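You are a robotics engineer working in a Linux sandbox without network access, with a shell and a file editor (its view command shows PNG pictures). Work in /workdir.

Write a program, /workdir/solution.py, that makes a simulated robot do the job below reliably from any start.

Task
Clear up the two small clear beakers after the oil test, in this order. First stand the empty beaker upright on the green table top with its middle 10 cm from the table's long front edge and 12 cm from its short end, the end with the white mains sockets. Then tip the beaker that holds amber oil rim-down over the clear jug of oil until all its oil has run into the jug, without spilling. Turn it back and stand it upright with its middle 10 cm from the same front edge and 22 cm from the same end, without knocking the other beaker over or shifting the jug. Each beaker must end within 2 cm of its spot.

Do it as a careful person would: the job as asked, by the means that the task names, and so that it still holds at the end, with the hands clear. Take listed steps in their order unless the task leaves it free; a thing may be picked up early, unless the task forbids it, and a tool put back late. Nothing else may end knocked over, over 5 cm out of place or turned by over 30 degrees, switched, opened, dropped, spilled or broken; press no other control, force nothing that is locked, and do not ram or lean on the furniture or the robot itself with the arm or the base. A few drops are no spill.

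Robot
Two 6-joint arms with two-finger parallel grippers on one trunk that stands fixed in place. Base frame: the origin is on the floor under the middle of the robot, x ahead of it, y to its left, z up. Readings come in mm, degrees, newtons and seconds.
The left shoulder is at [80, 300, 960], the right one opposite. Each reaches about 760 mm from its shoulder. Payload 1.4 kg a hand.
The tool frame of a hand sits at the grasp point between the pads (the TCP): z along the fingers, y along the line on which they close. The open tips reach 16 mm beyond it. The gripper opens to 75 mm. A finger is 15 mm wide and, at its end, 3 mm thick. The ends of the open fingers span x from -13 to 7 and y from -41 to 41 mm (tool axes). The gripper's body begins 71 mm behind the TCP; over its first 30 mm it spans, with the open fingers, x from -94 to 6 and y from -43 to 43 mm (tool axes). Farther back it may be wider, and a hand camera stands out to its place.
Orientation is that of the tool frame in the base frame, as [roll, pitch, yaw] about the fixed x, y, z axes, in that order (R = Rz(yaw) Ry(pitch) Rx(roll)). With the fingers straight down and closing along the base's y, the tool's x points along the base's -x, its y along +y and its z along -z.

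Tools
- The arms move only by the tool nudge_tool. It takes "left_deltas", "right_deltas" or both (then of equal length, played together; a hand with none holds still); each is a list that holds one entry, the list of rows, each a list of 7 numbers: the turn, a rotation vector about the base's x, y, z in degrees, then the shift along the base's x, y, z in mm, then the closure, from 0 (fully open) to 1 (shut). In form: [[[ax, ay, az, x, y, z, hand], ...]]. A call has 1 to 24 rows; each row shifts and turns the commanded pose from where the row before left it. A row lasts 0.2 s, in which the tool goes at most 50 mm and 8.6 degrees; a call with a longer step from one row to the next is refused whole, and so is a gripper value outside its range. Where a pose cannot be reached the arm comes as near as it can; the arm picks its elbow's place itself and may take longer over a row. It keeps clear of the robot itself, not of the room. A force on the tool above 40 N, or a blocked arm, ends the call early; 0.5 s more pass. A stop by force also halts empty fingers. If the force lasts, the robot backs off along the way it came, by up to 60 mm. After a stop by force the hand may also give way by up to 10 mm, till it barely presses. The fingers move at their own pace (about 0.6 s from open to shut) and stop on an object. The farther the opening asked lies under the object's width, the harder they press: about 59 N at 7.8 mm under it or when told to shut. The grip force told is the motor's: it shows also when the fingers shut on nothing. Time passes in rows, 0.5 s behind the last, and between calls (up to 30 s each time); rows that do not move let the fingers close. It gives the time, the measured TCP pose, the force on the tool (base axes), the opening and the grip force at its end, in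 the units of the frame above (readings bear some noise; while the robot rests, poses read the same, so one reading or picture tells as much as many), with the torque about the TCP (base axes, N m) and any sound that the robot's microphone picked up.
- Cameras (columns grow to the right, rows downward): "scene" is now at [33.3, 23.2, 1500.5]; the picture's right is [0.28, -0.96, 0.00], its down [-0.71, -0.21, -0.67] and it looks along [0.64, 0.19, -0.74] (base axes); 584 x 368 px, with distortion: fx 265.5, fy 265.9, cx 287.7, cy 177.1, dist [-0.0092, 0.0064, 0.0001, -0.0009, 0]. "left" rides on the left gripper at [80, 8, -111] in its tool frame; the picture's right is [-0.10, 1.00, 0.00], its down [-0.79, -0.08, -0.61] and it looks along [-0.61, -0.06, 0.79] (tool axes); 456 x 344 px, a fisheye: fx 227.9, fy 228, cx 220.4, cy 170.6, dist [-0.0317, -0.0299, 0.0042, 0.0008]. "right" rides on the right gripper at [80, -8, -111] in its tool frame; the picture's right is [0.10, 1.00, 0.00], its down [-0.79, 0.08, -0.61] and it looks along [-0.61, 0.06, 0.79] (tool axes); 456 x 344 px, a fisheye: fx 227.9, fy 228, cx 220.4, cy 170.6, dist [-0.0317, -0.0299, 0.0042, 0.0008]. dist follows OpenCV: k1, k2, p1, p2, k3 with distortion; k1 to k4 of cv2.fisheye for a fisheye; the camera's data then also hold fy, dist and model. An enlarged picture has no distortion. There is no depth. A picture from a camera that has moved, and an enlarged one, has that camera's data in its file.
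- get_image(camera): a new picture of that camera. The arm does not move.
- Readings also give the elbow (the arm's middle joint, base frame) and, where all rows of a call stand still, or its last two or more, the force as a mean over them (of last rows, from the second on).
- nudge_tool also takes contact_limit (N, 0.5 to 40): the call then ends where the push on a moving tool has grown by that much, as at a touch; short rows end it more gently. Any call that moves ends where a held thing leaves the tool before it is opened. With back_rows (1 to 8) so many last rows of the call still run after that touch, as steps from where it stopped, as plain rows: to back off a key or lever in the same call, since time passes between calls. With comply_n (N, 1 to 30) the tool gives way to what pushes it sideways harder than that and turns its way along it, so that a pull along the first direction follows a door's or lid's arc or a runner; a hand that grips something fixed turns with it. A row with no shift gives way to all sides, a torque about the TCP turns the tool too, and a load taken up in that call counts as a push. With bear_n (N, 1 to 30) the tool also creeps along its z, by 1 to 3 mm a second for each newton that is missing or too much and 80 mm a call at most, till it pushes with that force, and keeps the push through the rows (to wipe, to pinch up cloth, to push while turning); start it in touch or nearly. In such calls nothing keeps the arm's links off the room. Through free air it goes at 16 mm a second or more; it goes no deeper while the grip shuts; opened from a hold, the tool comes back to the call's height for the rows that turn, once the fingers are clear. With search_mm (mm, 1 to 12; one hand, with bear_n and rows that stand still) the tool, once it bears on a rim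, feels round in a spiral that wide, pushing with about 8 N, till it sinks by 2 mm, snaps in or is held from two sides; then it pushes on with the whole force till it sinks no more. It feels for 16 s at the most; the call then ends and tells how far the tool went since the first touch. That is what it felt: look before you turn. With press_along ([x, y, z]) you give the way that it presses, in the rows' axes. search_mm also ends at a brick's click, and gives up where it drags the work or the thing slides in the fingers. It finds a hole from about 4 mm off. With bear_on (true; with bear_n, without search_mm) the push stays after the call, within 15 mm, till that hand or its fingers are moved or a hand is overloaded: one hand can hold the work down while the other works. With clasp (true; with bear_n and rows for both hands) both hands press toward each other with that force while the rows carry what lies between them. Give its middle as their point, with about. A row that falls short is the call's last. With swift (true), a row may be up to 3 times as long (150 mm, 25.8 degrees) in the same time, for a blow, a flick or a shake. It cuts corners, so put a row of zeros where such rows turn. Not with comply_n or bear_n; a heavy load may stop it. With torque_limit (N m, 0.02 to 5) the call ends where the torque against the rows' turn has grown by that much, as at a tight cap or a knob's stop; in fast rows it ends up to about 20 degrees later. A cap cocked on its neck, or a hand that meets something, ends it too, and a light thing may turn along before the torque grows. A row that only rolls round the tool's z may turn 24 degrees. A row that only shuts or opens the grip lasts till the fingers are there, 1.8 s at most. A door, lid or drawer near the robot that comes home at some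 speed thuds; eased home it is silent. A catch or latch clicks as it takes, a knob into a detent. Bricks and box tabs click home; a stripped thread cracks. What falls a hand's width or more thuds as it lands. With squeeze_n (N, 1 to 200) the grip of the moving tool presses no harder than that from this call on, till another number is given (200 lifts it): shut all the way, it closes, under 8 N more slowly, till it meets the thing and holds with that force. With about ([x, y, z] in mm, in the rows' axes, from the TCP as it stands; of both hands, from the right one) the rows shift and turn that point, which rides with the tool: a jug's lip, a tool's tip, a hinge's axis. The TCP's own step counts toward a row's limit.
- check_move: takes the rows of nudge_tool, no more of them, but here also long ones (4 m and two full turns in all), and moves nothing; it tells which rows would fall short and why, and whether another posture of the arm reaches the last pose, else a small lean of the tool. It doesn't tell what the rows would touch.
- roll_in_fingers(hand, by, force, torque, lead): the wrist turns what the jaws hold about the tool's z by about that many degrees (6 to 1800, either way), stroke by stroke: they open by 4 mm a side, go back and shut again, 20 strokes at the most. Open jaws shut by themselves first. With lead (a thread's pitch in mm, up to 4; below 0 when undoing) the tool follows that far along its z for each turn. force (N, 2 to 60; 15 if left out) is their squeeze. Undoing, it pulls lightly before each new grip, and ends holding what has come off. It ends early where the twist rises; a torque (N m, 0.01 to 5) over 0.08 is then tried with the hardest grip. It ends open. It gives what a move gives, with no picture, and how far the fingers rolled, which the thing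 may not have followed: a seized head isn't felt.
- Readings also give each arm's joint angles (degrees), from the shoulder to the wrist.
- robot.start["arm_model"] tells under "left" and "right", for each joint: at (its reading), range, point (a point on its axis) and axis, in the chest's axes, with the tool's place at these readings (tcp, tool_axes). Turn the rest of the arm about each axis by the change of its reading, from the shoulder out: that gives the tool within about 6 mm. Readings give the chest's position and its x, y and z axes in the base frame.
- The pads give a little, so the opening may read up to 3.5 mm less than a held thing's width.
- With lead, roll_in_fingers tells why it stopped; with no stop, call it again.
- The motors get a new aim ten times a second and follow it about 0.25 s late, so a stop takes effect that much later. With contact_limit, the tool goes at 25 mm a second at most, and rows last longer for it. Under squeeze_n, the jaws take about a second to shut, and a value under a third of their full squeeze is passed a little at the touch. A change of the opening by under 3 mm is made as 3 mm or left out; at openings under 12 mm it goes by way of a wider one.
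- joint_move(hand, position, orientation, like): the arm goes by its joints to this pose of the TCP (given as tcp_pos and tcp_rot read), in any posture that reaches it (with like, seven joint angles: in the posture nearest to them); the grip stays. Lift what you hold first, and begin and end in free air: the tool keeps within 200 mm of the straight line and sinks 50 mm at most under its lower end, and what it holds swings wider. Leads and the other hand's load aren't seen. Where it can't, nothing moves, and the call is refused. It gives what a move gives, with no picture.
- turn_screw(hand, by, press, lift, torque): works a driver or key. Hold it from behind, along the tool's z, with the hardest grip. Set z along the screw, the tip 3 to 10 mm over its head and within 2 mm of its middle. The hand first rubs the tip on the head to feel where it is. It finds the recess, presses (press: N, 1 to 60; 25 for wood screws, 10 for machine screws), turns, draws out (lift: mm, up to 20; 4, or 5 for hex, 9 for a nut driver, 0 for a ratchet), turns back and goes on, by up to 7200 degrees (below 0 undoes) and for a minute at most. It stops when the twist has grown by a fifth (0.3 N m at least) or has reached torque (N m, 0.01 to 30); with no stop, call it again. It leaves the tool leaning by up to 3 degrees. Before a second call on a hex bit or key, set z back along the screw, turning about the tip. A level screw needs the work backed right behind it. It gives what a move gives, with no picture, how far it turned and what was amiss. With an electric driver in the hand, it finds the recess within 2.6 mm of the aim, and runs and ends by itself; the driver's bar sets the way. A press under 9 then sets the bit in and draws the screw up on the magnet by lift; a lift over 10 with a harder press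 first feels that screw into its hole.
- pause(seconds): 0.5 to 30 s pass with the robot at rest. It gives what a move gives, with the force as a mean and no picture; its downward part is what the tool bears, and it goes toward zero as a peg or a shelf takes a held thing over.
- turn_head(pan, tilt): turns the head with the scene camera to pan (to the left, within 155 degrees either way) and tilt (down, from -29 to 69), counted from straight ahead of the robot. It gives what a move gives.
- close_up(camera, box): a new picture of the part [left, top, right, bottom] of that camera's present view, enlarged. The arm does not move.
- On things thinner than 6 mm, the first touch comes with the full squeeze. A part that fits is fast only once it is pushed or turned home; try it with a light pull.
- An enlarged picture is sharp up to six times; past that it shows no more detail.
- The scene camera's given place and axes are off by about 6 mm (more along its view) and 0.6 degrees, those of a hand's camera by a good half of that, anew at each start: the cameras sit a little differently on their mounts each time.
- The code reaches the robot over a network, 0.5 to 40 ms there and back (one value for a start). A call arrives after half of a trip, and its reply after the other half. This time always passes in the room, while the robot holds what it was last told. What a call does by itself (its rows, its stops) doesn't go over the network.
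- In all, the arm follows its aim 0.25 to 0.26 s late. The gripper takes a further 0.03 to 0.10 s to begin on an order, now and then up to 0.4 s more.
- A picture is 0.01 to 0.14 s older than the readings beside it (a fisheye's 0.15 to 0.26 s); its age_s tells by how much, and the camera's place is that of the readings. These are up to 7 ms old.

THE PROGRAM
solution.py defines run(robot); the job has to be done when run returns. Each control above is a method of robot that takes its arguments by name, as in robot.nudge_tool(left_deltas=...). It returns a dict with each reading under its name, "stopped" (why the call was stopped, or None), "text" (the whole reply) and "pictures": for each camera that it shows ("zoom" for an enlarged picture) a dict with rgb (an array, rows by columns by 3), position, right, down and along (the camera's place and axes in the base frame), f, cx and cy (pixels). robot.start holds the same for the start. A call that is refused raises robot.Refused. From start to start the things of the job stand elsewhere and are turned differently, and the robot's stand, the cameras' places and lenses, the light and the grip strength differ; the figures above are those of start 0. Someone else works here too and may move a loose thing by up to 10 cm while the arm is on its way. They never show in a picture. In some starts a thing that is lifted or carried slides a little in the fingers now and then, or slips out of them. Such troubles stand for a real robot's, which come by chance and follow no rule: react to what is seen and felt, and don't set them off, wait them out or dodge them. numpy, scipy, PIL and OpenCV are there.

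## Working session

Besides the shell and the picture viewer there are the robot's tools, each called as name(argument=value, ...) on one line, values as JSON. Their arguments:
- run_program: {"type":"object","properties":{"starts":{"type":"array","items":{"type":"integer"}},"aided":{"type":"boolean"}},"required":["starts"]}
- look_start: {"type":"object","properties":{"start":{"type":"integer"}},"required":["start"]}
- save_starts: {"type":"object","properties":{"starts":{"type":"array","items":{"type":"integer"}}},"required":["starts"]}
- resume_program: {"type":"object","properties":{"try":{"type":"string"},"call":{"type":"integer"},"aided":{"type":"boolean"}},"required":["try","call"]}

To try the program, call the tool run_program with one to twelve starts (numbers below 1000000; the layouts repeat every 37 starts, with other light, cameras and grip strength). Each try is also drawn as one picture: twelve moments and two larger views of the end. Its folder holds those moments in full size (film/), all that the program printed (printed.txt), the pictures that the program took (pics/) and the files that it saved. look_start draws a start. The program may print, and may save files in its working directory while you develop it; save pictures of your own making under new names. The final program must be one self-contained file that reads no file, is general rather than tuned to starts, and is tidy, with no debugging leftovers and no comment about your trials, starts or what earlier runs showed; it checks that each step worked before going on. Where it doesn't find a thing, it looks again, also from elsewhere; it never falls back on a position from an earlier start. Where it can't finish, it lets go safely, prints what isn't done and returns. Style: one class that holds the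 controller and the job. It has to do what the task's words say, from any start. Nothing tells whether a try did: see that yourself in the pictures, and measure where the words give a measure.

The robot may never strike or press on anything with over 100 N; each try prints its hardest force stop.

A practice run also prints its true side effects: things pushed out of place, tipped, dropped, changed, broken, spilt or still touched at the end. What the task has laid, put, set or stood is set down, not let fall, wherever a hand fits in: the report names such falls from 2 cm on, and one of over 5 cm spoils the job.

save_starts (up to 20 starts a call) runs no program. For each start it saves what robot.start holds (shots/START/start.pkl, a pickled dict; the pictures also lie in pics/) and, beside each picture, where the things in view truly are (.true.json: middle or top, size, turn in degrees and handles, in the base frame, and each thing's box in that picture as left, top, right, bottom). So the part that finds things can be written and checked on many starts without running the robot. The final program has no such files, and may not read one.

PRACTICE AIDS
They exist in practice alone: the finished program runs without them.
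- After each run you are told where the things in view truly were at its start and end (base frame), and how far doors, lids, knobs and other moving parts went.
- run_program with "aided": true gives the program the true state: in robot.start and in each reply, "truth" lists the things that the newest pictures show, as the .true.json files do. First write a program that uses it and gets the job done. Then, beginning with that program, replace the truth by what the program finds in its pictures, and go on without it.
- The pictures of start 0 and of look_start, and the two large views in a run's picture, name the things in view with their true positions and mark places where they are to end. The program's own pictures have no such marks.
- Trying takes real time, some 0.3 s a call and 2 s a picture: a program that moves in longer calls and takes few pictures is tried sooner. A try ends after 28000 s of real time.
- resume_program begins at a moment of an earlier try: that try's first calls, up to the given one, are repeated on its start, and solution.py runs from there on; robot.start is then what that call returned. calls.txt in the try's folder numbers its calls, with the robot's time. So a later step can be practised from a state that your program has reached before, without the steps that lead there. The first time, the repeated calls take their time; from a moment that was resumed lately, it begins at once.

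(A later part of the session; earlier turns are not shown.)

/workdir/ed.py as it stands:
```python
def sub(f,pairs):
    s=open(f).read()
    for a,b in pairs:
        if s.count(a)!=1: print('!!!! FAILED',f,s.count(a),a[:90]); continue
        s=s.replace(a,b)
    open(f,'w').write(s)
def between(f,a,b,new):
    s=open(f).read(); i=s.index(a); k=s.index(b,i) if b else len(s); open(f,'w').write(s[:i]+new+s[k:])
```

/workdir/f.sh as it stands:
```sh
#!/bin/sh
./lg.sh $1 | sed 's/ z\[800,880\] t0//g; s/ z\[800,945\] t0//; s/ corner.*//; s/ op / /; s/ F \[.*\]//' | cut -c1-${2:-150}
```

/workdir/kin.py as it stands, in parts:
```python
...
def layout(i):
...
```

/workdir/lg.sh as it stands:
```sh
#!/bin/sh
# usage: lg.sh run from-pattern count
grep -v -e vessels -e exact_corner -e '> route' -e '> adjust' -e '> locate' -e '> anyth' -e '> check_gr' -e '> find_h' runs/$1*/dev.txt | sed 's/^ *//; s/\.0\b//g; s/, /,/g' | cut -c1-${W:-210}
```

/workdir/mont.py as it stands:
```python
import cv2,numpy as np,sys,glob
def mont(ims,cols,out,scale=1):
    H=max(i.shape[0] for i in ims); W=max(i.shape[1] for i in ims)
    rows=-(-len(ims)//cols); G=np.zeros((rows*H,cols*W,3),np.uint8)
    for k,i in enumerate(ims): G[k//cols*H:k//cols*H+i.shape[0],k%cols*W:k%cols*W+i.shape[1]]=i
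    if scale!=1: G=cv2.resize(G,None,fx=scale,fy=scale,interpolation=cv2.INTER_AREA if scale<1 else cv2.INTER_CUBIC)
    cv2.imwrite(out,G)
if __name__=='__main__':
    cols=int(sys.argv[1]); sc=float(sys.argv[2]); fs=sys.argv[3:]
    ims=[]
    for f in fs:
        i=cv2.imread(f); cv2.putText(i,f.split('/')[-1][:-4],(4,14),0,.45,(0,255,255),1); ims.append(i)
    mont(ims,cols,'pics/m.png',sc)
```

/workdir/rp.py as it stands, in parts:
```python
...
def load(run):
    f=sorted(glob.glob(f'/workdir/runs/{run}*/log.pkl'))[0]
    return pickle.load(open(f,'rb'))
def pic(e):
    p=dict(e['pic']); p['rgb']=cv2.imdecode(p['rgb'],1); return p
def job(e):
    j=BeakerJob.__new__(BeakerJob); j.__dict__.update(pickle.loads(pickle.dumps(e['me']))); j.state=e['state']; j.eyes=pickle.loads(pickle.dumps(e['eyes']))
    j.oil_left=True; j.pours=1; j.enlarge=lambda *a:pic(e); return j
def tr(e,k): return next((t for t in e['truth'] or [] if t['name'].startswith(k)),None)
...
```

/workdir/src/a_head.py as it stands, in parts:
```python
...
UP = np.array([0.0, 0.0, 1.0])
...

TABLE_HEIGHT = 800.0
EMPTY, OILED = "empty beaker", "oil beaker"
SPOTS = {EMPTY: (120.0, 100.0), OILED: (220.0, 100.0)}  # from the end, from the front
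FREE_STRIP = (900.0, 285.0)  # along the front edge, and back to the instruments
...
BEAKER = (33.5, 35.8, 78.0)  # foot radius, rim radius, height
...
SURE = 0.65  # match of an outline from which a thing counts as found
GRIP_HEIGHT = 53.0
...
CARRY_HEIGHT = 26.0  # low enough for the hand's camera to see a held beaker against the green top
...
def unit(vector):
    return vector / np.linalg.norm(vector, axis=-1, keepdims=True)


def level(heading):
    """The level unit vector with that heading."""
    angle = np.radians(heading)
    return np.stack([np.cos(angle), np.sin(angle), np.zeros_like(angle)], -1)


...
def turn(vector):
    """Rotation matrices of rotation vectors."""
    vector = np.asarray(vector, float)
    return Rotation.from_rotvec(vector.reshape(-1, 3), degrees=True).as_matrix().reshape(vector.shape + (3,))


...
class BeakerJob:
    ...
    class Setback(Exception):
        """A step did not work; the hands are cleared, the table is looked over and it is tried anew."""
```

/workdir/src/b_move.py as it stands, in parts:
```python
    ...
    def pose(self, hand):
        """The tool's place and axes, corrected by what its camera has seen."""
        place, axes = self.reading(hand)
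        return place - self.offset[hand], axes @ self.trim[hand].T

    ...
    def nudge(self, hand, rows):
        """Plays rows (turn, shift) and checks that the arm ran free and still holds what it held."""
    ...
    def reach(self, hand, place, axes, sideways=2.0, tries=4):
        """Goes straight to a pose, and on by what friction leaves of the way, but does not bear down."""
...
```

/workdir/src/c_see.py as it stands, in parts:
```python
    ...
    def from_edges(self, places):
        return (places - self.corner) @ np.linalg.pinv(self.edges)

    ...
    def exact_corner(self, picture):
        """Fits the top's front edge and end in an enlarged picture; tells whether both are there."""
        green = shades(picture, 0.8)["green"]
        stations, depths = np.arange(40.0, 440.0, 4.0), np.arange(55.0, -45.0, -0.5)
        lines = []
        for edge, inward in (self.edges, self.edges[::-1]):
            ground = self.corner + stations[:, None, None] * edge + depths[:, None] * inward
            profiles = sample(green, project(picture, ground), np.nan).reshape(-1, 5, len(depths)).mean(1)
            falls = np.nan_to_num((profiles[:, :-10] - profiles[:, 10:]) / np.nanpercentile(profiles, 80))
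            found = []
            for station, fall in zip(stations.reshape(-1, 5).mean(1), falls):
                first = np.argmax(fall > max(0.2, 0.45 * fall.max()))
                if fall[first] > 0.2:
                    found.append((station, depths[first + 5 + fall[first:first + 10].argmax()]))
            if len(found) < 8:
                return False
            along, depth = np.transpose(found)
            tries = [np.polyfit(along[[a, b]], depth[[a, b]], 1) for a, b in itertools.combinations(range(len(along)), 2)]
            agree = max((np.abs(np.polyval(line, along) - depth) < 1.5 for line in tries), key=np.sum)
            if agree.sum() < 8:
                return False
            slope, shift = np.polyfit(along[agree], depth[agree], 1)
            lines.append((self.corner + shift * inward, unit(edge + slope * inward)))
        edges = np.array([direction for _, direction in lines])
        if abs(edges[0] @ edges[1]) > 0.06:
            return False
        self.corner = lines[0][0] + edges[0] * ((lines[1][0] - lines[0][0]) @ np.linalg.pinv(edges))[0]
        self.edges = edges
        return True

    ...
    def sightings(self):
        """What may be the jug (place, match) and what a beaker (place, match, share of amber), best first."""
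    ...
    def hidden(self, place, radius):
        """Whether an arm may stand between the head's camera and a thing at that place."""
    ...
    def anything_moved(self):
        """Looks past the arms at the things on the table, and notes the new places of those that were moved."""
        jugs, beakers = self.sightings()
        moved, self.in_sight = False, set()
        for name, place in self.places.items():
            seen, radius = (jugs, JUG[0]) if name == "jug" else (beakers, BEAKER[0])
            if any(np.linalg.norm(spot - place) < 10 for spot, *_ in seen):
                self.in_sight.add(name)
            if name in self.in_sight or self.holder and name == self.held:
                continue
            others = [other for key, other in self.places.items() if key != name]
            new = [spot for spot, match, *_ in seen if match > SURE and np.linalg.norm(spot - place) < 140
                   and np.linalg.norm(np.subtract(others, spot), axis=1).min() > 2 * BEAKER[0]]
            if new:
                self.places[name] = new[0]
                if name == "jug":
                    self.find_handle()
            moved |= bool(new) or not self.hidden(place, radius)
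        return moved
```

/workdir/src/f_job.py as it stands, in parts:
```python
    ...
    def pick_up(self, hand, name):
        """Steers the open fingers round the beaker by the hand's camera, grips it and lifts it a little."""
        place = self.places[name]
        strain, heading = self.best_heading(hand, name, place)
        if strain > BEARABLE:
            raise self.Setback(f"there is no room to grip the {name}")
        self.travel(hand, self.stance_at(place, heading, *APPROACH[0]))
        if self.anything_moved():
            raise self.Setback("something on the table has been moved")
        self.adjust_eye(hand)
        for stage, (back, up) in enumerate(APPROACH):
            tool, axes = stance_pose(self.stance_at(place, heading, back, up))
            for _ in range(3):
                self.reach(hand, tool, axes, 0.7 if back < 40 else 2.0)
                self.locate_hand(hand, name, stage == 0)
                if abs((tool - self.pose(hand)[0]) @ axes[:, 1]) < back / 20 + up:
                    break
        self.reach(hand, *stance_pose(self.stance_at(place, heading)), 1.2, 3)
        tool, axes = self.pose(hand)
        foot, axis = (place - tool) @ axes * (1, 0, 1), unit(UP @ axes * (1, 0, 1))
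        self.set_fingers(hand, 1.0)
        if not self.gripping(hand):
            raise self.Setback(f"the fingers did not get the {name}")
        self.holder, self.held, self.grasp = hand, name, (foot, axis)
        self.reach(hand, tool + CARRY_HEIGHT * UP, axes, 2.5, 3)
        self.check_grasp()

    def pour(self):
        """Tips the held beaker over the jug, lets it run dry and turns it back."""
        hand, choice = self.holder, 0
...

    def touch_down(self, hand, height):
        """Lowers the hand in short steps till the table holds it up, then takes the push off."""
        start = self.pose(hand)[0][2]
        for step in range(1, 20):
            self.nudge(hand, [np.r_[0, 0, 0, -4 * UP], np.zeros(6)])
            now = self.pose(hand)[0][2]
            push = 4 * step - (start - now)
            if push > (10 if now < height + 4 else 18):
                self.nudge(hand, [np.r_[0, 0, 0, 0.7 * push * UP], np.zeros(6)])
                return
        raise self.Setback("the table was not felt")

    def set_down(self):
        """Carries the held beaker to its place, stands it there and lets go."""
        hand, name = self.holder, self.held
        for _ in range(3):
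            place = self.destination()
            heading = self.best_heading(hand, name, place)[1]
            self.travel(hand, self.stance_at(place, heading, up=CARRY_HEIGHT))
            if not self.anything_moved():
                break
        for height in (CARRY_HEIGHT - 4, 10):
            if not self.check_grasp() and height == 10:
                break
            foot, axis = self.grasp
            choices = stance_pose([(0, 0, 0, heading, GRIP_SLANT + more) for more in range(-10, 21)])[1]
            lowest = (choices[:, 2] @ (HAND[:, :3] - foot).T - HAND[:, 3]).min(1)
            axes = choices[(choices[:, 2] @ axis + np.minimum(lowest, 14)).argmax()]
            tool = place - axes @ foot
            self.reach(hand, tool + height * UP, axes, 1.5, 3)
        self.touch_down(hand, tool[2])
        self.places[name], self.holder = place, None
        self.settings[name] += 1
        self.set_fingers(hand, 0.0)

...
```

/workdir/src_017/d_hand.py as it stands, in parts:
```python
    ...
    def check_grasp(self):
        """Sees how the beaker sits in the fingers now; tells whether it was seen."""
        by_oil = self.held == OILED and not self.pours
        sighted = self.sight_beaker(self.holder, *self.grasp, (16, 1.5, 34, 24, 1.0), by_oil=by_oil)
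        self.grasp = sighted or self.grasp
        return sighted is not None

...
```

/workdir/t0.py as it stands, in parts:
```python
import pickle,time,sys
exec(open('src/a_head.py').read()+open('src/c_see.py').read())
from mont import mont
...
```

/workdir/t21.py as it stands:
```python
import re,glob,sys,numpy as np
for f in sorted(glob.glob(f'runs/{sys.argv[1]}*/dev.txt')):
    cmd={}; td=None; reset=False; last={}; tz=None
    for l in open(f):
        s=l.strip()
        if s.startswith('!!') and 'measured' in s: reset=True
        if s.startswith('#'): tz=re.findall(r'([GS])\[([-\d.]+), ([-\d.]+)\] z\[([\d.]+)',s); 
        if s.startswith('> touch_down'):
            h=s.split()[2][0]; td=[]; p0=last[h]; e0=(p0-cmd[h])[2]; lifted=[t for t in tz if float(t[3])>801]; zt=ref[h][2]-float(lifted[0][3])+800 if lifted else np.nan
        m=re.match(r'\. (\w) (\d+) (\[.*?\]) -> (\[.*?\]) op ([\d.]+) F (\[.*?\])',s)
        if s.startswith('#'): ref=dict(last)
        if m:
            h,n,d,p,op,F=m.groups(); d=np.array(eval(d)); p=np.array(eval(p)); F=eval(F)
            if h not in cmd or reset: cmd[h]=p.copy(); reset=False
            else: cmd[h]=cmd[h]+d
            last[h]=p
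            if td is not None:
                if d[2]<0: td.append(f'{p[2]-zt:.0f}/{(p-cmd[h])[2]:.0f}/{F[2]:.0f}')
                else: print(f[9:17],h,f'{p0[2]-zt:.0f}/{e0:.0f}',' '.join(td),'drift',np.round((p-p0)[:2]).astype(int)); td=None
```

```bash
cd /workdir; ./f.sh 019_start62 150 | grep -B9 -m4 RAISE | tail -32 | cut -c1-140; ./f.sh 019_start62 150 | grep -B7 'RAISE.*oil' | cut -c1-140
```

```text
< survey None j[482.2,105.7][413,137.8] e[515.5,-202.3][105.1,172.6] o[458.4,-97.7][209.6,115]
> best_hand empty beaker
< best_hand right  0.0s
> pick_up right empty beaker
< route [201,-558.7,1039.2,-59.8,49.8] [365,-355.5,1039.2,15.1,39.9] [365,-355.5,1010,15.1,39.9] [428.9,-252.3,1010,30,30] [428.9,-252.3,913
. r 20 [228.9,307.9,-127.3] -> [432.3,-253.6,917.3] 75.10 t 15.80
# 6 scene G[441,-230] S[445,-107] O[459,83]
< anything_moved True j[482.2,105.7][413,137.8] o[458.4,-97.7][209.6,115] e[457.9,-220.5][86.7,115]
RAISE Setback('something on the table has been moved')
--
. r 2 [1.9,-0,3] -> [433.5,-218,855.2] 75.10 t 146.10
. r 2 [-1.8,0.3,-0.1] -> [432.4,-218.5,854.5] 75.10 t 147.00
# 44 right G[447,-187] S[445,-107] O[459,83]
< locate_hand None [-8.6,-0.9,4.1] trim [-3,3.1,4.8] 1.1s
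. r 3 [10.7,20,2.6] -> [440.8,-197.8,860.8] 75.10 t 149.30
. r 2 [2.3,-0.7,-3.7] -> [444,-198.8,857.5] 75.10 t 150.20
. r 2 [-0.88,0.31,-0.4] -> [444,-198.4,857.3] 75.10 t 151.10
. r 2 [-0.88,-0.09,-0.2] -> [443.9,-198.3,857.3] 75.10 t 152.00
# 45 right G[451,-186] S[445,-107] O[459,83]
RAISE Setback("the hand's camera does not show the empty beaker where it should be")
RAISE Setback("the hand's camera does not show the empty beaker where it should be")
--
> pick_up left oil beaker
< route [199.9,561.6,1040.2,60.1,49.6] [330.9,344.9,1040.2,52.6,39.8] [330.9,344.9,1010,52.6,39.8] [362,-71.8,1010,-15,30] [362,-71.8,913,-1
. l 14 [141.6,-348.7,-32.1] -> [339.3,213.5,1005.1] 75.10 t 222.70
. l 13 [21.1,-284,-97] -> [364.3,-71.9,916.5] 75.10 t 225.80
# 64 scene G[429,-196] S[445,-107] O[459,83]
< anything_moved False j[482.8,105.6][413,138.7] o[458.6,-97.7][209.6,115.4] e[443,-186.2][121.1,100.3]
# 65 left G[429,-196] S[445,-107] O[459,83]
< adjust_eye None [79,7,-106.8]0.91 0.1s
# 66 left G[429,-196] S[445,-107] O[459,83]
RAISE Setback("the hand's camera does not show the oil beaker where it should be")
. l 14 [141.6,-348.7,-32.1] -> [339.3,213.5,1005.1] 75.10 t 222.70
. l 13 [21.1,-284,-97] -> [364.3,-71.9,916.5] 75.10 t 225.80
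# 64 scene G[429,-196] S[445,-107] O[459,83]
< anything_moved False j[482.8,105.6][413,138.7] o[458.6,-97.7][209.6,115.4] e[443,-186.2][121.1,100.3]
# 65 left G[429,-196] S[445,-107] O[459,83]
< adjust_eye None [79,7,-106.8]0.91 0.1s
# 66 left G[429,-196] S[445,-107] O[459,83]
RAISE Setback("the hand's camera does not show the oil beaker where it should be")
RAISE Setback("the hand's camera does not show the oil beaker where it should be")
```

```bash
cd /workdir; python3 - <<'E'
from ed import *
sub('src/c_see.py',[
("""            others = [other for key, other in self.places.items() if key != name]
            new = [spot for spot, match, *_ in seen if match > SURE and np.linalg.norm(spot - place) < 140
                   and np.linalg.norm(np.subtract(others, spot), axis=1).min() > 2 * BEAKER[0]]
""","""            others, hidden = [other for key, other in self.places.items() if key != name], self.hidden(place, radius)
            new = [spot for spot, match, *_ in seen  # a thing that is partly hidden seems a little shifted
                   if match > SURE and 35 * (hidden and match < SURE + 0.15) < np.linalg.norm(spot - place) < 140
                   and np.linalg.norm(np.subtract(others, spot), axis=1).min() > 2 * BEAKER[0]]
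"""),
("moved |= bool(new) or not self.hidden(place, radius)","moved |= bool(new) or not hidden"),
])
between('src/f_job.py','    def touch_down(','    def set_down(','''    def touch_down(self, hand, goal):
        """Lowers the hand in short steps till the table holds it up, then takes the push off."""
        heights = [self.pose(hand)[0][2]]
        for step in range(1, 20):
            miss = (goal - self.pose(hand)[0]) * (1, 1, 0)
            self.nudge(hand, [np.r_[0, 0, 0, np.clip(0.4 * miss, -3, 3) - 4 * UP], np.zeros(6)])
            heights.append(self.pose(hand)[0][2])
            stalled = step > 1 and heights[-3] - heights[-1] < 3
            push = -self.lead[hand][2]
            if stalled and push > (11 if heights[-1] < goal[2] + 4 else 18) or 4 * step + heights[-1] - heights[0] > 30:
                self.nudge(hand, [np.r_[0, 0, 0, np.clip(push - 4, 0, 20) * UP], np.zeros(6)])
                return
        raise self.Setback("the table was not felt")

''')
sub('src/f_job.py',[
("self.touch_down(hand, tool[2])","self.touch_down(hand, tool)"),
("""        self.reach(hand, tool + CARRY_HEIGHT * UP, axes, 2.5, 3)
        self.check_grasp()
""","""        self.reach(hand, tool + CARRY_HEIGHT * UP, axes, 2.5, 3)
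        self.check_grasp()
        beside = self.grasp[0] + GRIP_HEIGHT * self.grasp[1] - (foot + GRIP_HEIGHT * axis)
        self.offset[hand] += axes @ beside * (1, 1, 0)  # a beaker slides downward only; the rest was misjudged
"""),
])
E
./mk.sh
```

```text
1065 solution.py
```

run_program(starts=[108,111,112,113,114,115,116,117,118,119,120,121], aided=true)

```text
start 108: the program ran to its end; ended at 230 s after 179 calls; force stops 0; side effects: none; picture: runs/020_start108/film.png
truly, at the start (base frame, mm): graduated beaker middle [608.0, -57.0, 840.0], turned -60.0 degrees; green table top top [600.0, -50.0, 800.0], turned -90.0 degrees; spray beaker middle [554.0, 98.0, 840.0], turned 39.0 degrees; oil jug middle [601.0, 254.0, 872.0], turned 12.0 degrees; tare key middle [788.0, -246.0, 842.0], slid to -0.0 (shut 0.0, open 2.0)
truly, at the end (base frame, mm): graduated beaker middle [582.0, -293.0, 840.0], turned -69.0 degrees; green table top top [600.0, -50.0, 800.0], turned -90.0 degrees; spray beaker middle [580.0, -197.0, 840.0], turned -42.0 degrees; oil jug middle [601.0, 254.0, 872.0], turned 12.0 degrees
truly, parts that move: tare key slides from 0 (shut) to 2 (open) mm: -0 at the start, -0 to -0 on the way, -0 at the end; power key slides from 0 (shut) to 2 (open) mm: -0 at the start, -0 to -0 on the way, -0 at the end; test key slides from 0 (shut) to 2 (open) mm: -0 at the start, -0 to -0 on the way, -0 at the end; socket latch button slides from 0 (shut) to 4 (open) mm: -0 at the start, -0 to -0 on the way, -0 at the end; ohm key slides from 0 (shut) to 2 (open) mm: -0 at the start, -0 to -0 on the way, -0 at the end
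Done: the oil is poured and both beakers stand on their spots.

start 111: the program ran to its end; ended at 189 s after 133 calls; force stops 0; side effects: none; picture: runs/020_start111/film.png
truly, at the start (base frame, mm): graduated beaker middle [519.0, 4.0, 840.0], turned -49.0 degrees; green table top top [500.0, 50.0, 800.0], turned -90.0 degrees; spray beaker middle [447.0, 114.0, 840.0], turned 157.0 degrees; oil jug middle [510.0, 357.0, 872.0], turned -61.0 degrees; tare key middle [688.0, -146.0, 842.0], slid to -0.0 (shut 0.0, open 2.0); parts scale middle [772.0, -100.0, 829.0], turned -90.0 degrees; socket latch button middle [750.0, 285.0, 883.0], slid to -0.0 (shut 0.0, open 4.0)
truly, at the end (base frame, mm): graduated beaker middle [472.0, -199.0, 840.0], turned -92.0 degrees; green table top top [500.0, 50.0, 800.0], turned -90.0 degrees; spray beaker middle [474.0, -101.0, 840.0], turned 131.0 degrees; oil jug middle [510.0, 357.0, 872.0], turned -61.0 degrees
truly, parts that move: tare key slides from 0 (shut) to 2 (open) mm: -0 at the start, -0 to -0 on the way, -0 at the end; socket latch button slides from 0 (shut) to 4 (open) mm: -0 at the start, -0 to -0 on the way, -0 at the end; power key slides from 0 (shut) to 2 (open) mm: -0 at the start, -0 to -0 on the way, -0 at the end; test key slides from 0 (shut) to 2 (open) mm: -0 at the start, -0 to -0 on the way, -0 at the end; ohm key slides from 0 (shut) to 2 (open) mm: -0 at the start, -0 to -0 on the way, -0 at the end
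Setback: the hand's camera does not show the oil beaker where it should be.
Done: the oil is poured and both beakers stand on their spots.

start 112: the program ran to its end; ended at 182 s after 128 calls; force stops 0; side effects: none; picture: runs/020_start112/film.png
truly, at the start (base frame, mm): graduated beaker middle [494.0, -32.0, 840.0], turned 56.0 degrees; green table top top [500.0, -50.0, 800.0], turned -90.0 degrees; spray beaker middle [460.0, 99.0, 840.0], turned -73.0 degrees; oil jug middle [504.0, 253.0, 872.0], turned -160.0 degrees; tare key middle [688.0, -246.0, 842.0], slid to -0.0 (shut 0.0, open 2.0); parts scale middle [772.0, -200.0, 829.0], turned -90.0 degrees
truly, at the end (base frame, mm): graduated beaker middle [482.0, -301.0, 840.0], turned 53.0 degrees; green table top top [500.0, -50.0, 800.0], turned -90.0 degrees; spray beaker middle [470.0, -202.0, 840.0], turned -142.0 degrees; oil jug middle [504.0, 253.0, 872.0], turned -160.0 degrees
truly, parts that move: tare key slides from 0 (shut) to 2 (open) mm: -0 at the start, -0 to -0 on the way, -0 at the end; power key slides from 0 (shut) to 2 (open) mm: -0 at the start, -0 to -0 on the way, -0 at the end; test key slides from 0 (shut) to 2 (open) mm: -0 at the start, -0 to -0 on the way, -0 at the end; ohm key slides from 0 (shut) to 2 (open) mm: -0 at the start, -0 to -0 on the way, -0 at the end; socket latch button slides from 0 (shut) to 4 (open) mm: -0 at the start, -0 to -0 on the way, -0 at the end
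Setback: the hand's camera does not show the empty beaker where it should be.
Done: the oil is poured and both beakers stand on their spots.

start 113: the program ran to its end; ended at 162 s after 109 calls; force stops 0; side effects: none; picture: runs/020_start113/film.png
truly, at the start (base frame, mm): graduated beaker middle [531.0, -128.0, 840.0], turned 130.0 degrees; green table top top [500.0, 50.0, 800.0], turned -90.0 degrees; spray beaker middle [483.0, -8.0, 840.0], turned -8.0 degrees; oil jug middle [505.0, 245.0, 872.0], turned 138.0 degrees; tare key middle [688.0, -146.0, 842.0], slid to -0.0 (shut 0.0, open 2.0); parts scale middle [772.0, -100.0, 829.0], turned -90.0 degrees; socket latch button middle [750.0, 285.0, 883.0], slid to -0.0 (shut 0.0, open 4.0)
truly, at the end (base frame, mm): graduated beaker middle [483.0, -198.0, 840.0], turned 88.0 degrees; green table top top [500.0, 50.0, 800.0], turned -90.0 degrees; spray beaker middle [481.0, -101.0, 840.0], turned -71.0 degrees; oil jug middle [505.0, 245.0, 872.0], turned 138.0 degrees
truly, parts that move: tare key slides from 0 (shut) to 2 (open) mm: -0 at the start, -0 to -0 on the way, -0 at the end; socket latch button slides from 0 (shut) to 4 (open) mm: -0 at the start, -0 to -0 on the way, -0 at the end; power key slides from 0 (shut) to 2 (open) mm: -0 at the start, -0 to -0 on the way, -0 at the end; test key slides from 0 (shut) to 2 (open) mm: -0 at the start, -0 to -0 on the way, -0 at the end; ohm key slides from 0 (shut) to 2 (open) mm: -0 at the start, -0 to -0 on the way, -0 at the end
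Done: the oil is poured and both beakers stand on their spots.

start 114: the program ran to its end; ended at 169 s after 124 calls; force stops 0; side effects: none; picture: runs/020_start114/film.png
truly, at the start (base frame, mm): graduated beaker middle [453.0, -139.0, 840.0], turned 175.0 degrees; green table top top [601.0, 106.0, 800.0], turned -135.0 degrees; spray beaker middle [532.0, 61.0, 840.0], turned -142.0 degrees; oil jug middle [680.0, 142.0, 872.0], turned 33.0 degrees; tare key middle [595.0, -165.0, 842.0], slid to -0.0 (shut 0.0, open 2.0); parts scale middle [687.0, -192.0, 829.0], turned -135.0 degrees; lead tester plug middle [751.0, -465.0, 910.0], turned 135.0 degrees; lead tester cord middle [822.0, -318.0, 812.0]
truly, at the end (base frame, mm): graduated beaker middle [412.0, -62.0, 840.0], turned 159.0 degrees; green table top top [601.0, 106.0, 800.0], turned -135.0 degrees; spray beaker middle [475.0, 8.0, 840.0], turned 146.0 degrees; oil jug middle [680.0, 142.0, 872.0], turned 33.0 degrees
truly, parts that move: tare key slides from 0 (shut) to 2 (open) mm: -0 at the start, -0 to -0 on the way, -0 at the end; power key slides from 0 (shut) to 2 (open) mm: -0 at the start, -0 to -0 on the way, -0 at the end; test key slides from 0 (shut) to 2 (open) mm: -0 at the start, -0 to -0 on the way, -0 at the end; ohm key slides from 0 (shut) to 2 (open) mm: -0 at the start, -0 to -0 on the way, -0 at the end; socket latch button slides from 0 (shut) to 4 (open) mm: -0 at the start, -0 to -0 on the way, -0 at the end
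Done: the oil is poured and both beakers stand on their spots.

start 115: the program ran to its end; ended at 233 s after 169 calls; force stops 0; side effects: none; picture: runs/020_start115/film.png
truly, at the start (base frame, mm): graduated beaker middle [493.0, 25.0, 840.0], turned 59.0 degrees; green table top top [500.0, 50.0, 800.0], turned -90.0 degrees; spray beaker middle [468.0, 188.0, 840.0], turned 177.0 degrees; oil jug middle [502.0, 352.0, 872.0], turned 163.0 degrees; tare key middle [688.0, -146.0, 842.0], slid to -0.0 (shut 0.0, open 2.0); parts scale middle [772.0, -100.0, 829.0], turned -90.0 degrees; socket latch button middle [750.0, 285.0, 883.0], slid to -0.0 (shut 0.0, open 4.0)
truly, at the end (base frame, mm): graduated beaker middle [476.0, -196.0, 840.0], turned 35.0 degrees; green table top top [500.0, 50.0, 800.0], turned -90.0 degrees; spray beaker middle [475.0, -98.0, 840.0], turned 50.0 degrees; oil jug middle [502.0, 352.0, 872.0], turned 163.0 degrees
truly, parts that move: tare key slides from 0 (shut) to 2 (open) mm: -0 at the start, -0 to -0 on the way, -0 at the end; socket latch button slides from 0 (shut) to 4 (open) mm: -0 at the start, -0 to -0 on the way, -0 at the end; power key slides from 0 (shut) to 2 (open) mm: -0 at the start, -0 to -0 on the way, -0 at the end; test key slides from 0 (shut) to 2 (open) mm: -0 at the start, -0 to -0 on the way, -0 at the end; ohm key slides from 0 (shut) to 2 (open) mm: -0 at the start, -0 to -0 on the way, -0 at the end
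Setback: something on the table has been moved.
Done: the oil is poured and both beakers stand on their spots.

start 116: the program ran to its end; ended at 164 s after 116 calls; force stops 0; side effects: none; picture: runs/020_start116/film.png
truly, at the start (base frame, mm): graduated beaker middle [486.0, 48.0, 840.0], turned 94.0 degrees; green table top top [500.0, 50.0, 800.0], turned -90.0 degrees; spray beaker middle [458.0, 227.0, 840.0], turned 11.0 degrees; oil jug middle [500.0, 361.0, 872.0], turned 178.0 degrees; tare key middle [688.0, -146.0, 842.0], slid to -0.0 (shut 0.0, open 2.0); parts scale middle [772.0, -100.0, 829.0], turned -90.0 degrees; socket latch button middle [750.0, 285.0, 883.0], slid to -0.0 (shut 0.0, open 4.0)
truly, at the end (base frame, mm): graduated beaker middle [477.0, -193.0, 840.0], turned 69.0 degrees; green table top top [500.0, 50.0, 800.0], turned -90.0 degrees; spray beaker middle [469.0, -88.0, 840.0], turned -85.0 degrees; oil jug middle [500.0, 361.0, 872.0], turned 178.0 degrees
truly, parts that move: tare key slides from 0 (shut) to 2 (open) mm: -0 at the start, -0 to -0 on the way, -0 at the end; socket latch button slides from 0 (shut) to 4 (open) mm: -0 at the start, -0 to -0 on the way, -0 at the end; power key slides from 0 (shut) to 2 (open) mm: -0 at the start, -0 to -0 on the way, -0 at the end; test key slides from 0 (shut) to 2 (open) mm: -0 at the start, -0 to -0 on the way, -0 at the end; ohm key slides from 0 (shut) to 2 (open) mm: -0 at the start, -0 to -0 on the way, -0 at the end
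Done: the oil is poured and both beakers stand on their spots.

start 117: the program ran to its end; ended at 164 s after 111 calls; force stops 0; side effects: none; picture: runs/020_start117/film.png
truly, at the start (base frame, mm): graduated beaker middle [552.0, 87.0, 840.0], turned 58.0 degrees; green table top top [500.0, 0.0, 800.0], turned -90.0 degrees; spray beaker middle [484.0, 208.0, 840.0], turned 158.0 degrees; oil jug middle [510.0, 356.0, 872.0], turned -90.0 degrees; tare key middle [688.0, -196.0, 842.0], slid to -0.0 (shut 0.0, open 2.0); parts scale middle [772.0, -150.0, 829.0], turned -90.0 degrees; socket latch button middle [750.0, 235.0, 883.0], slid to -0.0 (shut 0.0, open 4.0)
truly, at the end (base frame, mm): graduated beaker middle [483.0, -251.0, 840.0], turned 1.0 degrees; green table top top [500.0, 0.0, 800.0], turned -90.0 degrees; spray beaker middle [480.0, -144.0, 840.0], turned 54.0 degrees; oil jug middle [510.0, 356.0, 872.0], turned -90.0 degrees
truly, parts that move: tare key slides from 0 (shut) to 2 (open) mm: -0 at the start, -0 to -0 on the way, -0 at the end; socket latch button slides from 0 (shut) to 4 (open) mm: -0 at the start, -0 to -0 on the way, -0 at the end; power key slides from 0 (shut) to 2 (open) mm: -0 at the start, -0 to -0 on the way, -0 at the end; test key slides from 0 (shut) to 2 (open) mm: -0 at the start, -0 to -0 on the way, -0 at the end; ohm key slides from 0 (shut) to 2 (open) mm: -0 at the start, -0 to -0 on the way, -0 at the end
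Done: the oil is poured and both beakers stand on their spots.

start 118: the program ran to its end; ended at 155 s after 109 calls; force stops 0; side effects: none; picture: runs/020_start118/film.png
truly, at the start (base frame, mm): graduated beaker middle [507.0, -143.0, 840.0], turned 47.0 degrees; green table top top [500.0, 50.0, 800.0], turned -90.0 degrees; spray beaker middle [458.0, 15.0, 840.0], turned -118.0 degrees; oil jug middle [504.0, 210.0, 872.0], turned -138.0 degrees; tare key middle [688.0, -146.0, 842.0], slid to -0.0 (shut 0.0, open 2.0); parts scale middle [772.0, -100.0, 829.0], turned -90.0 degrees; socket latch button middle [750.0, 285.0, 883.0], slid to -0.0 (shut 0.0, open 4.0)
truly, at the end (base frame, mm): graduated beaker middle [480.0, -203.0, 840.0], turned 27.0 degrees; green table top top [500.0, 50.0, 800.0], turned -90.0 degrees; spray beaker middle [480.0, -108.0, 840.0], turned -161.0 degrees; oil jug middle [504.0, 210.0, 872.0], turned -138.0 degrees
truly, parts that move: tare key slides from 0 (shut) to 2 (open) mm: -0 at the start, -0 to -0 on the way, -0 at the end; socket latch button slides from 0 (shut) to 4 (open) mm: -0 at the start, -0 to -0 on the way, -0 at the end; power key slides from 0 (shut) to 2 (open) mm: -0 at the start, -0 to -0 on the way, -0 at the end; test key slides from 0 (shut) to 2 (open) mm: -0 at the start, -0 to -0 on the way, -0 at the end; ohm key slides from 0 (shut) to 2 (open) mm: -0 at the start, -0 to -0 on the way, -0 at the end
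Done: the oil is poured and both beakers stand on their spots.

start 119: the program ran to its end; ended at 217 s after 168 calls; force stops 0; side effects: none; picture: runs/020_start119/film.png
truly, at the start (base frame, mm): graduated beaker middle [438.0, -134.0, 840.0], turned 16.0 degrees; green table top top [601.0, 106.0, 800.0], turned -135.0 degrees; spray beaker middle [490.0, 50.0, 840.0], turned -52.0 degrees; oil jug middle [625.0, 108.0, 872.0], turned -28.0 degrees; tare key middle [595.0, -165.0, 842.0], slid to -0.0 (shut 0.0, open 2.0); parts scale middle [687.0, -192.0, 829.0], turned -135.0 degrees; lead tester plug middle [751.0, -465.0, 910.0], turned 135.0 degrees; lead tester cord middle [822.0, -318.0, 812.0]
truly, at the end (base frame, mm): graduated beaker middle [411.0, -60.0, 840.0], turned -4.0 degrees; green table top top [601.0, 106.0, 800.0], turned -135.0 degrees; spray beaker middle [483.0, 10.0, 840.0], turned -65.0 degrees; oil jug middle [625.0, 108.0, 872.0], turned -28.0 degrees
truly, parts that move: tare key slides from 0 (shut) to 2 (open) mm: -0 at the start, -0 to -0 on the way, -0 at the end; power key slides from 0 (shut) to 2 (open) mm: -0 at the start, -0 to -0 on the way, -0 at the end; test key slides from 0 (shut) to 2 (open) mm: -0 at the start, -0 to -0 on the way, -0 at the end; ohm key slides from 0 (shut) to 2 (open) mm: -0 at the start, -0 to -0 on the way, -0 at the end; socket latch button slides from 0 (shut) to 4 (open) mm: -0 at the start, -0 to -0 on the way, -0 at the end
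Done: the oil is poured and both beakers stand on their spots.

start 120: the program ran to its end; ended at 169 s after 121 calls; force stops 0; side effects: none; picture: runs/020_start120/film.png
truly, at the start (base frame, mm): graduated beaker middle [452.0, -58.0, 840.0], turned 115.0 degrees; green table top top [500.0, 50.0, 800.0], turned -90.0 degrees; spray beaker middle [421.0, 97.0, 840.0], turned -175.0 degrees; oil jug middle [461.0, 259.0, 872.0], turned 162.0 degrees; tare key middle [688.0, -146.0, 842.0], slid to -0.0 (shut 0.0, open 2.0); parts scale middle [772.0, -100.0, 829.0], turned -90.0 degrees; socket latch button middle [750.0, 285.0, 883.0], slid to -0.0 (shut 0.0, open 4.0)
truly, at the end (base frame, mm): graduated beaker middle [481.0, -188.0, 840.0], turned 102.0 degrees; green table top top [500.0, 50.0, 800.0], turned -90.0 degrees; spray beaker middle [478.0, -84.0, 840.0], turned 157.0 degrees; oil jug middle [461.0, 259.0, 872.0], turned 162.0 degrees
truly, parts that move: tare key slides from 0 (shut) to 2 (open) mm: -0 at the start, -0 to -0 on the way, -0 at the end; socket latch button slides from 0 (shut) to 4 (open) mm: -0 at the start, -0 to -0 on the way, -0 at the end; test key slides from 0 (shut) to 2 (open) mm: -0 at the start, -0 to -0 on the way, -0 at the end; power key slides from 0 (shut) to 2 (open) mm: -0 at the start, -0 to -0 on the way, -0 at the end; ohm key slides from 0 (shut) to 2 (open) mm: -0 at the start, -0 to -0 on the way, -0 at the end
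Done: the oil is poured and both beakers stand on their spots.

start 121: the program ran to its end; ended at 176 s after 123 calls; force stops 0; side effects: none; picture: runs/020_start121/film.png
truly, at the start (base frame, mm): graduated beaker middle [514.0, -37.0, 840.0], turned -20.0 degrees; green table top top [500.0, -50.0, 800.0], turned -90.0 degrees; spray beaker middle [481.0, 103.0, 840.0], turned 11.0 degrees; oil jug middle [517.0, 273.0, 872.0], turned -13.0 degrees; tare key middle [688.0, -246.0, 842.0], slid to -0.0 (shut 0.0, open 2.0); parts scale middle [772.0, -200.0, 829.0], turned -90.0 degrees
truly, at the end (base frame, mm): graduated beaker middle [486.0, -287.0, 840.0], turned -64.0 degrees; green table top top [500.0, -50.0, 800.0], turned -90.0 degrees; spray beaker middle [479.0, -188.0, 840.0], turned -64.0 degrees; oil jug middle [517.0, 273.0, 872.0], turned -13.0 degrees
truly, parts that move: tare key slides from 0 (shut) to 2 (open) mm: -0 at the start, -0 to -0 on the way, -0 at the end; power key slides from 0 (shut) to 2 (open) mm: -0 at the start, -0 to -0 on the way, -0 at the end; test key slides from 0 (shut) to 2 (open) mm: -0 at the start, -0 to -0 on the way, -0 at the end; ohm key slides from 0 (shut) to 2 (open) mm: -0 at the start, -0 to -0 on the way, -0 at the end; socket latch button slides from 0 (shut) to 4 (open) mm: -0 at the start, -0 to -0 on the way, -0 at the end
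Done: the oil is poured and both beakers stand on their spots.
```

```bash
cd /workdir; cat > ev.py <<'E'
from rp import *
import re,os
def goals(s):
    T=layout(s%37); return T
tot=[]
for f in sorted(sum([glob.glob(f'runs/{a}*/dev.txt') for a in sys.argv[1:]],[])):
    s=int(re.search(r'start(\d+)',f)[1]); T=layout(s%37); E=np.array([T['u'],T['v']])[:,:2]; c=T['corner'][:2]
    txt=open(f).read().split('\n'); out=f'{f[5:8]} {s:4d} L{s%37:2d}'; tr_=None; seq=[]; pend=None
    for l in txt:
        l=l.strip()
        if l.startswith('#') and 'scene' in l:
            m={k:np.array([float(a),float(b)]) for k,a,b in re.findall(r'([GS])\[([-\d.]+), ([-\d.]+)\]',l)}
            if len(m)==2: tr_=m
        if l.startswith('> pick_up'): nm=l.split()[3][0]; hd=l.split()[2][0]
        if l.startswith('> touch_down'): pend=nm
        if l.startswith('< survey') and tr_:
            me={k:np.array(eval(v)) for k,v in re.findall(r'([eo])\[[^\]]*\](\[[^\]]*\])',l)}
            if pend:
                g=np.array((120,100) if pend=='e' else (220,100)); t=E@(tr_['G' if pend=='e' else 'S']-c)
                if np.abs(me[pend]-g).max()<35: seq.append(f'{hd}{pend} seen{np.round(me[pend]-g).astype(int)} true{np.round(t-g).astype(int)}'); tot.append((pend=='o',*(me[pend]-g),*(me[pend]-t)))
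                else: seq.append(hd+pend+' aside')
            pend=None
    fin=[np.linalg.norm(E@(tr_[k]-c)-g) for k,g in(('G',(120,100)),('S',(220,100)))] if tr_ else [0,0]
    print(out,f'end {fin[0]:4.1f} {fin[1]:4.1f} |',' | '.join(seq))
tot=np.array(tot)
for k in(0,1): x=tot[tot[:,0]==k][:,1:]; print('GS'[k],'seen-goal',x[:,:2].mean(0),x[:,:2].std(0),'seen-true',x[:,2:].mean(0),x[:,2:].std(0))
E
python3 ev.py 019 020
```

```text
019  100 L26 end  5.1  3.0 | re seen[-5  5] true[-5  1] | lo seen[ 2 -1] true[ 0 -3]
019  103 L29 end  7.8  6.3 | re seen[-7  8] true[-6  5] | lo seen[-5  4] true[-6  2]
019  105 L31 end  7.8  7.8 | re seen[2 6] true[6 5] | lo seen[ 0 -3] true[ 6 -5]
019  107 L33 end  6.7  4.1 | le seen[1 5] true[6 3] | lo seen[-4  4] true[1 4]
019  108 L34 end  7.1 299.1 | re seen[4 6] true[7 1]
019  109 L35 end  3.6  4.5 | re seen[-2  5] true[2 3] | lo seen[-7  6] true[-2  4]
019  110 L36 end  4.5  4.0 | le seen[2 3] true[4 2] | lo seen[-6  2] true[-4  0]
019   62 L25 end  4.1  5.0 | re seen[ 4 20] true[ 7 18] | re seen[10 18] true[13 17] | re seen[1 0] true[ 4 -1] | lo seen[-1  7] true[3 4]
019   90 L16 end  6.0  6.3 | re seen[4 2] true[6 0] | lo aside | lo aside | lo seen[3 0] true[ 6 -2]
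019   95 L21 end  7.3 11.0 | le seen[ 0 11] true[-2  7] | lo seen[-7  2] true[-11  -1]
020  108 L34 end  7.3  3.0 | re seen[3 7] true[7 2] | lo aside | ro seen[2 2] true[3 0]
020  111 L 0 end  8.1  6.1 | re seen[-1 -7] true[ 1 -8] | lo seen[-4 -1] true[-1 -6]
020  112 L 1 end  2.2 10.2 | re seen[-4  5] true[-1  2] | lo seen[-3 -8] true[ -2 -10]
020  113 L 2 end  3.6  1.4 | re seen[-1  4] true[2 3] | lo seen[-4  4] true[-1  1]
020  114 L 3 end  5.7  8.4 | le seen[1 8] true[-2  5] | lo seen[-2  3] true[-8  0]
020  115 L 4 end  5.7  5.4 | re seen[ 2 -3] true[ 4 -4] | lo seen[ -4 -10] true[  0 -14] | lo seen[-1 -2] true[ 2 -5]
020  116 L 5 end  7.6 16.3 | re seen[ 3 -2] true[ 7 -3] | lo seen[ 6 -8] true[ 12 -11]
020  117 L 6 end  3.2  6.0 | re seen[-4  7] true[-1  3] | lo seen[5 2] true[6 0]
020  118 L 7 end  3.0  8.0 | re seen[-3  3] true[-3  0] | lo seen[-6  4] true[-8  0]
020  119 L 8 end  3.5  4.6 | le seen[-1 12] true[-3 10] | le seen[1 5] true[-2  3] | lo seen[2 6] true[-1  4]
020  120 L 9 end 12.0 16.1 | le seen[6 1] true[12  1] | lo seen[8 0] true[16 -2]
020  121 L10 end 14.3 12.0 | re seen[6 8] true[13  6] | lo seen[3 0] true[12 -1]
G seen-goal [0.8 5.5] [3.8 5.8] seen-true [-2.3  2.2] [2.6 1.4]
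S seen-goal [-1.   0.6] [4.2 4.5] seen-true [-2.   2.5] [3.7 1. ]
```

```bash
cd /workdir; cat > t22.py <<'E'
import rp
from rp import *
import re
data=[]
for f in sorted(glob.glob('runs/019*/log.pkl')+glob.glob('runs/020*/log.pkl')+glob.glob('runs/017*/log.pkl')):
    s=int(re.search(r'start(\d+)',f)[1]); L=pickle.load(open(f,'rb')); T=layout(s%37)
    es=[e for e in L if e['ctx']==['survey'] and e['kind']=='zoom']
    e=es[-1]
    if tr(e,'spray') and tr(e,'spray')['tilt']<3: data.append((s,T,e))
pickle.dump(data,open('surveys.pkl','wb')); print(len(data))
for H in [(33.5,35.8,78.),(33.5,35.8,80.),(33.5,35.8,82.)]:
    rp.BEAKER=H; rows=[]
    for s,T,e in data:
        j=job(e); _,b=j.sightings(); E=np.array([T['u'],T['v']])[:,:2]
        r=[]
        for k in('grad','spray'):
            t=E@(np.array(tr(e,k)['centre'][:2])-T['corner'][:2]); m=min(b,key=lambda x:np.linalg.norm(j.from_edges(x[0])-t))
            r+=[*(j.from_edges(m[0])-t),100*m[1]]
        rows.append(r+[np.degrees(np.arcsin(j.edges[0]@j.edges[1]))])
    rows=np.array(rows); print(H,rows.mean(0),rows.std(0))
print(np.c_[[d[0] for d in data],rows])
E
python3 t22.py
```

```text
31Traceback (most recent call last):
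  File "/workdir/t22.py", line 14, in <module>
    j=job(e); _,b=j.sightings(); E=np.array([T['u'],T['v']])[:,:2]
                  ~~~~~~~~~~~^^
  File "<string>", line 427, in sightings
  File "<string>", line 337, in overview
AttributeError: 'BeakerJob' object has no attribute 'view'
```

```bash
cd /workdir; sed -i 's/j.oil_left=True; j.pours=1;/j.oil_left=True; j.pours=1; j.view=None;/' rp.py; python3 t22.py
```

```text
31
(33.5, 35.8, 78.0) [-2.1  2.3 84.5 -1.4  2.5 89.2  0.1] [2.5 1.5 4.1 3.6 1.  5.1 0.2]
(33.5, 35.8, 80.0) [-2.   2.1 85.  -1.3  2.3 89.6  0.1] [2.4 1.7 4.1 3.5 1.  4.9 0.2]
(33.5, 35.8, 82.0) [-1.8  1.8 85.3 -1.3  2.  90.   0.1] [2.3 1.7 4.  3.6 1.  4.7 0.2]
[[100.   -0.5   5.3  91.5   3.5   2.4  78.7  -0.3]
 [101.   -1.3   3.2  89.7   0.    1.7  90.7  -0. ]
 [102.   -0.9   3.4  89.8   1.4   2.   88.4  -0.4]
 [ 62.   -3.1   0.6  84.9  -3.3   0.3 101.7   0.1]
 [ 94.   -3.1   2.2  87.4  -1.5   1.7  87.4   0.2]
 [ 95.    1.1   3.6  84.7   3.9   3.6  88.4  -0. ]
 [ 96.   -1.    1.8  79.7   0.1   2.6  88.4  -0.2]
 [ 97.    0.3   3.3  83.9   1.    3.3  86.8  -0. ]
 [ 98.   -3.9  -0.5  84.3  -5.    2.1  91.2   0.4]
 [100.    0.1   4.   85.6   2.2   1.8  85.3  -0.3]
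 [103.   -0.4   2.2  88.5   1.6   0.6  89.3  -0.2]
 [105.   -3.7   0.1  84.2  -5.7   1.3  92.6   0.5]
 [107.   -4.6   1.2  83.3  -4.1  -0.   89.    0.5]
 [108.   -2.9   4.1  86.4   0.3   2.1 105.7   0.2]
 [109.   -3.5  -0.4  82.   -4.6   1.6  91.1   0.3]
 [110.   -2.4   0.2  78.9  -1.7   1.2  91.7   0.2]
 [ 62.   -2.8   0.2  86.1  -3.4   1.7  93.    0.1]
 [ 90.   -1.6   0.   83.9  -2.8   2.1  93.   -0.2]
 [ 95.    0.7   4.   83.3   3.8   3.2  84.9  -0.1]
 [108.   -3.    4.4  86.9  -1.3   2.1  89.1   0.2]
 [111.   -1.8   0.5  86.2  -2.9   4.1  88.8   0. ]
 [112.   -2.9   2.7  89.1  -1.2   2.2  86.    0.3]
 [113.   -2.1   0.   77.   -3.    2.8  86.5  -0. ]
 [114.    4.1   2.8  92.8   5.8   2.6  92.4  -0.1]
 [115.   -2.    0.4  83.6  -3.2   2.4  92.4   0.2]
 [116.   -3.4  -0.   76.4  -5.7   3.1  88.4   0.3]
 [117.   -2.7   2.6  85.   -0.6   0.9  88.8  -0. ]
 [118.    0.8   2.5  87.    2.4   3.4  90.1  -0.1]
 [119.    2.5   1.2  93.1   2.4   1.   92.4   0.1]
 [120.   -5.4  -0.5  81.7  -8.5   2.1  87.7   0.3]
 [121.   -7.8   1.8  89.   -8.6   0.2  90.7   0.4]]
```

```bash
cd /workdir; cat > t23.py <<'E'
import rp
from rp import *
data=pickle.load(open('surveys.pkl','rb'))
rp.BEAKER=(33.5,35.8,80.)
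for gain in (0,1,1.5):
    rows=[]
    for s,T,e in data:
        j=job(e); p=pic(e)
        n=unit(np.cross(j.corner-p['position'],j.edges)); f=n[0]@n[1]-n[0,2]*n[1,2]; g=(n[0]*n[1,2]+n[1]*n[0,2])*(1,1,0)
        d=gain*f*g/(g@g); R=turn(np.degrees(np.cross(d,UP)))
        for k in('right','down','along'): p[k]=R@p[k]
        j.enlarge=lambda *a:p; ok=j.exact_corner(p)
        jg,b=j.sightings(); E=np.array([T['u'],T['v']])[:,:2]
        r=[]
        for k in('grad','spray'):
            t=E@(np.array(tr(e,k)['centre'][:2])-T['corner'][:2]); m=min(b,key=lambda x:np.linalg.norm(j.from_edges(x[0])-t))
            r+=[*(j.from_edges(m[0])-t)]
        J=np.array(tr(e,'oil')['centre'][:2])-14*level(float(tr(e,'oil')['yaw']))[:2]
        r+=[*(jg[0][0][:2]-m[0][:2]-(J-np.array(tr(e,'spray')['centre'][:2]))),*(j.corner-T['corner'])[:2]]
        rows.append(r+[10*np.degrees(np.arcsin(j.edges[0]@j.edges[1]))])
    rows=np.array(rows); print(gain,rows.mean(0),rows.std(0),np.abs(rows).max(0))
E
python3 t23.py
```

```text
0 [-2.   2.2 -1.3  2.3  1.9  3.   0.3  2.4  0.8] [ 2.4  1.7  3.6  1.   2.3  3.7  6.7 11.   2.3] [ 7.7  5.7  8.6  4.4  6.5  9.6 12.4 29.4  5.1]
1 [-1.6  2.3 -0.8  2.4  1.7  3.2  1.8  1.   0.1] [1.9 1.4 2.9 0.9 2.6 3.5 6.9 8.6 0.5] [ 6.   5.   7.   4.4  8.6  9.3 14.8 22.8  1.3]
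1.5 [-1.5  2.4 -0.6  2.5  1.6  3.3  2.5  0.2 -0.3] [1.8 1.4 2.7 1.  2.8 3.6 7.8 8.  1.1] [ 5.2  5.4  7.1  4.3  9.6  9.8 16.2 19.6  2.5]
```

```bash
cd /workdir; python3 - <<'E'
from ed import *
sub('src/c_see.py',[("ground = self.corner + stations[:, None, None] * edge + depths[:, None] * inward","ground = self.corner - EDGE_DROP * UP + stations[:, None, None] * edge + depths[:, None] * inward")])
sub('src/a_head.py',[("TABLE_HEIGHT = 800.0\n","TABLE_HEIGHT = 800.0\nEDGE_DROP = 4.0  # the green is seen to end that far under the top\n")])
E
sed -i 's/for gain in (0,1,1.5)/for gain in (0,)/; s/^rp.BEAKER.*//' t23.py; python3 t23.py; for s in 111 112; do ./f.sh 020_start$s 150 | grep -B7 -m1 'RAISE' | cut -c1-140; done; grep -h '!!' runs/020*/dev.txt | cut -c1-250; grep -h PEEK runs/020*/dev.txt | sed 's/^ *//' | awk 'NR%3==2'; python3 t21.py 020 | sed 's/ .*drift//' | tr '\n' ' '
```

```text
0 [-0.2  0.4  0.5  0.6  1.7  3.1  2.3  0.4  0.9] [ 2.1  1.6  3.4  1.   2.4  3.7  6.8 11.   2.4] [ 5.1  4.   6.5  2.8  7.   9.4 14.3 26.9  5.8]
. l 20 [164.9,-461.9,-129.4] -> [366.7,95.5,915.8] 74.90 t 72.30
# 21 scene G[472,-199] S[447,114] O[510,357]
< anything_moved False j[520.7,384.9][692.5,126.5] o[461.9,125.1][432.3,69.4] e[483.7,-188.5][118.9,93.3]
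# 22 left G[472,-199] S[447,114] O[510,357]
< adjust_eye None [84.1,10.9,-109.8]0.93 0.1s
. l 2 [-1.3,3.8,-2.8] -> [364.4,99.1,910.1] 74.90 t 73.70
# 23 left G[472,-199] S[447,114] O[510,357]
RAISE Setback("the hand's camera does not show the oil beaker where it should be")
< route [200.1,-560.1,1039.5,-60,49.7] [301.1,-406.8,1039.5,-52.5,39.8] [301.1,-406.8,1010,-52.5,39.8] [402.2,-53.5,1010,15,30] [402.2,-53.5
. r 21 [202.1,506.7,-127.3] -> [401.6,-54,918.4] 75.00 t 15.90
# 6 scene G[456,-80] S[460,99] O[504,253]
< anything_moved False j[523.4,265.9][682.2,141.1] o[463.6,104.8][521.1,82.1] e[498.8,-27.7][388.6,117.9]
# 7 right G[438,-103] S[460,99] O[504,253]
< adjust_eye None [79.5,-7.4,-106.7]0.94 0.1s
# 8 right G[438,-103] S[460,99] O[504,253]
RAISE Setback("the hand's camera does not show the empty beaker where it should be")
PEEK tilt 134.34 137 true-plan [17.4, -9.1, -3.2] dir [0.3, 0.96, -0.0]
PEEK tilt 132.82 136 true-plan [-3.5, -5.5, 11.3] dir [0.25, -0.97, -0.0]
PEEK tilt 135.62 134 true-plan [11.4, 16.8, 18.8] dir [0.09, -1.0, -0.0]
PEEK tilt 135.20 135 true-plan [12.3, -8.5, 3.0] dir [0.0, -1.0, -0.0]
PEEK tilt 119.11 121 true-plan [9.1, -12.2, -1.0] dir [0.58, 0.82, -0.0]
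PEEK tilt 130.48 133 true-plan [0.8, -22.0, 29.8] dir [-0.01, 1.0, -0.0]
PEEK tilt 129.89 130 true-plan [-17.0, 6.7, -7.1] dir [-0.09, 1.0, -0.0]
PEEK tilt 128.46 131 true-plan [9.0, 4.8, -0.8] dir [0.26, -0.97, -0.0]
PEEK tilt 130.69 133 true-plan [-12.3, -7.2, 1.6] dir [-0.05, -1.0, -0.0]
PEEK tilt 125.04 125 true-plan [4.3, -2.4, -3.9] dir [0.67, 0.75, -0.0]
PEEK tilt 132.12 133 true-plan [22.2, -5.5, 3.5] dir [0.09, -1.0, -0.0]
PEEK tilt 144.36 143 true-plan [2.2, -3.5, 0.7] dir [0.15, -0.99, -0.0]
start108 [3 0] start108 [ 4 -3] start108 [ 2 -1] start111 [3 0] start111 [ 0 -1] start112 [4 0] start112 [ 2 -2] start113 [3 0] start113 [ 6 -7] start114 [ 3 -4] start114 [2 0] start115 [6 3] start115 [ 2 -3] start115 [ 3 -3] start116 [2 0] start116 [ 0 -2] start117 [4 0] start117 [0 0] start118 [2 0] start118 [ 4 -3] start119 [ 4 -4] start119 [ 3 -5] start119 [ 5 -3] start120 [ 2 -3] start120 [2 0] start121 [3 0] start121 [ 3 -1] 
```

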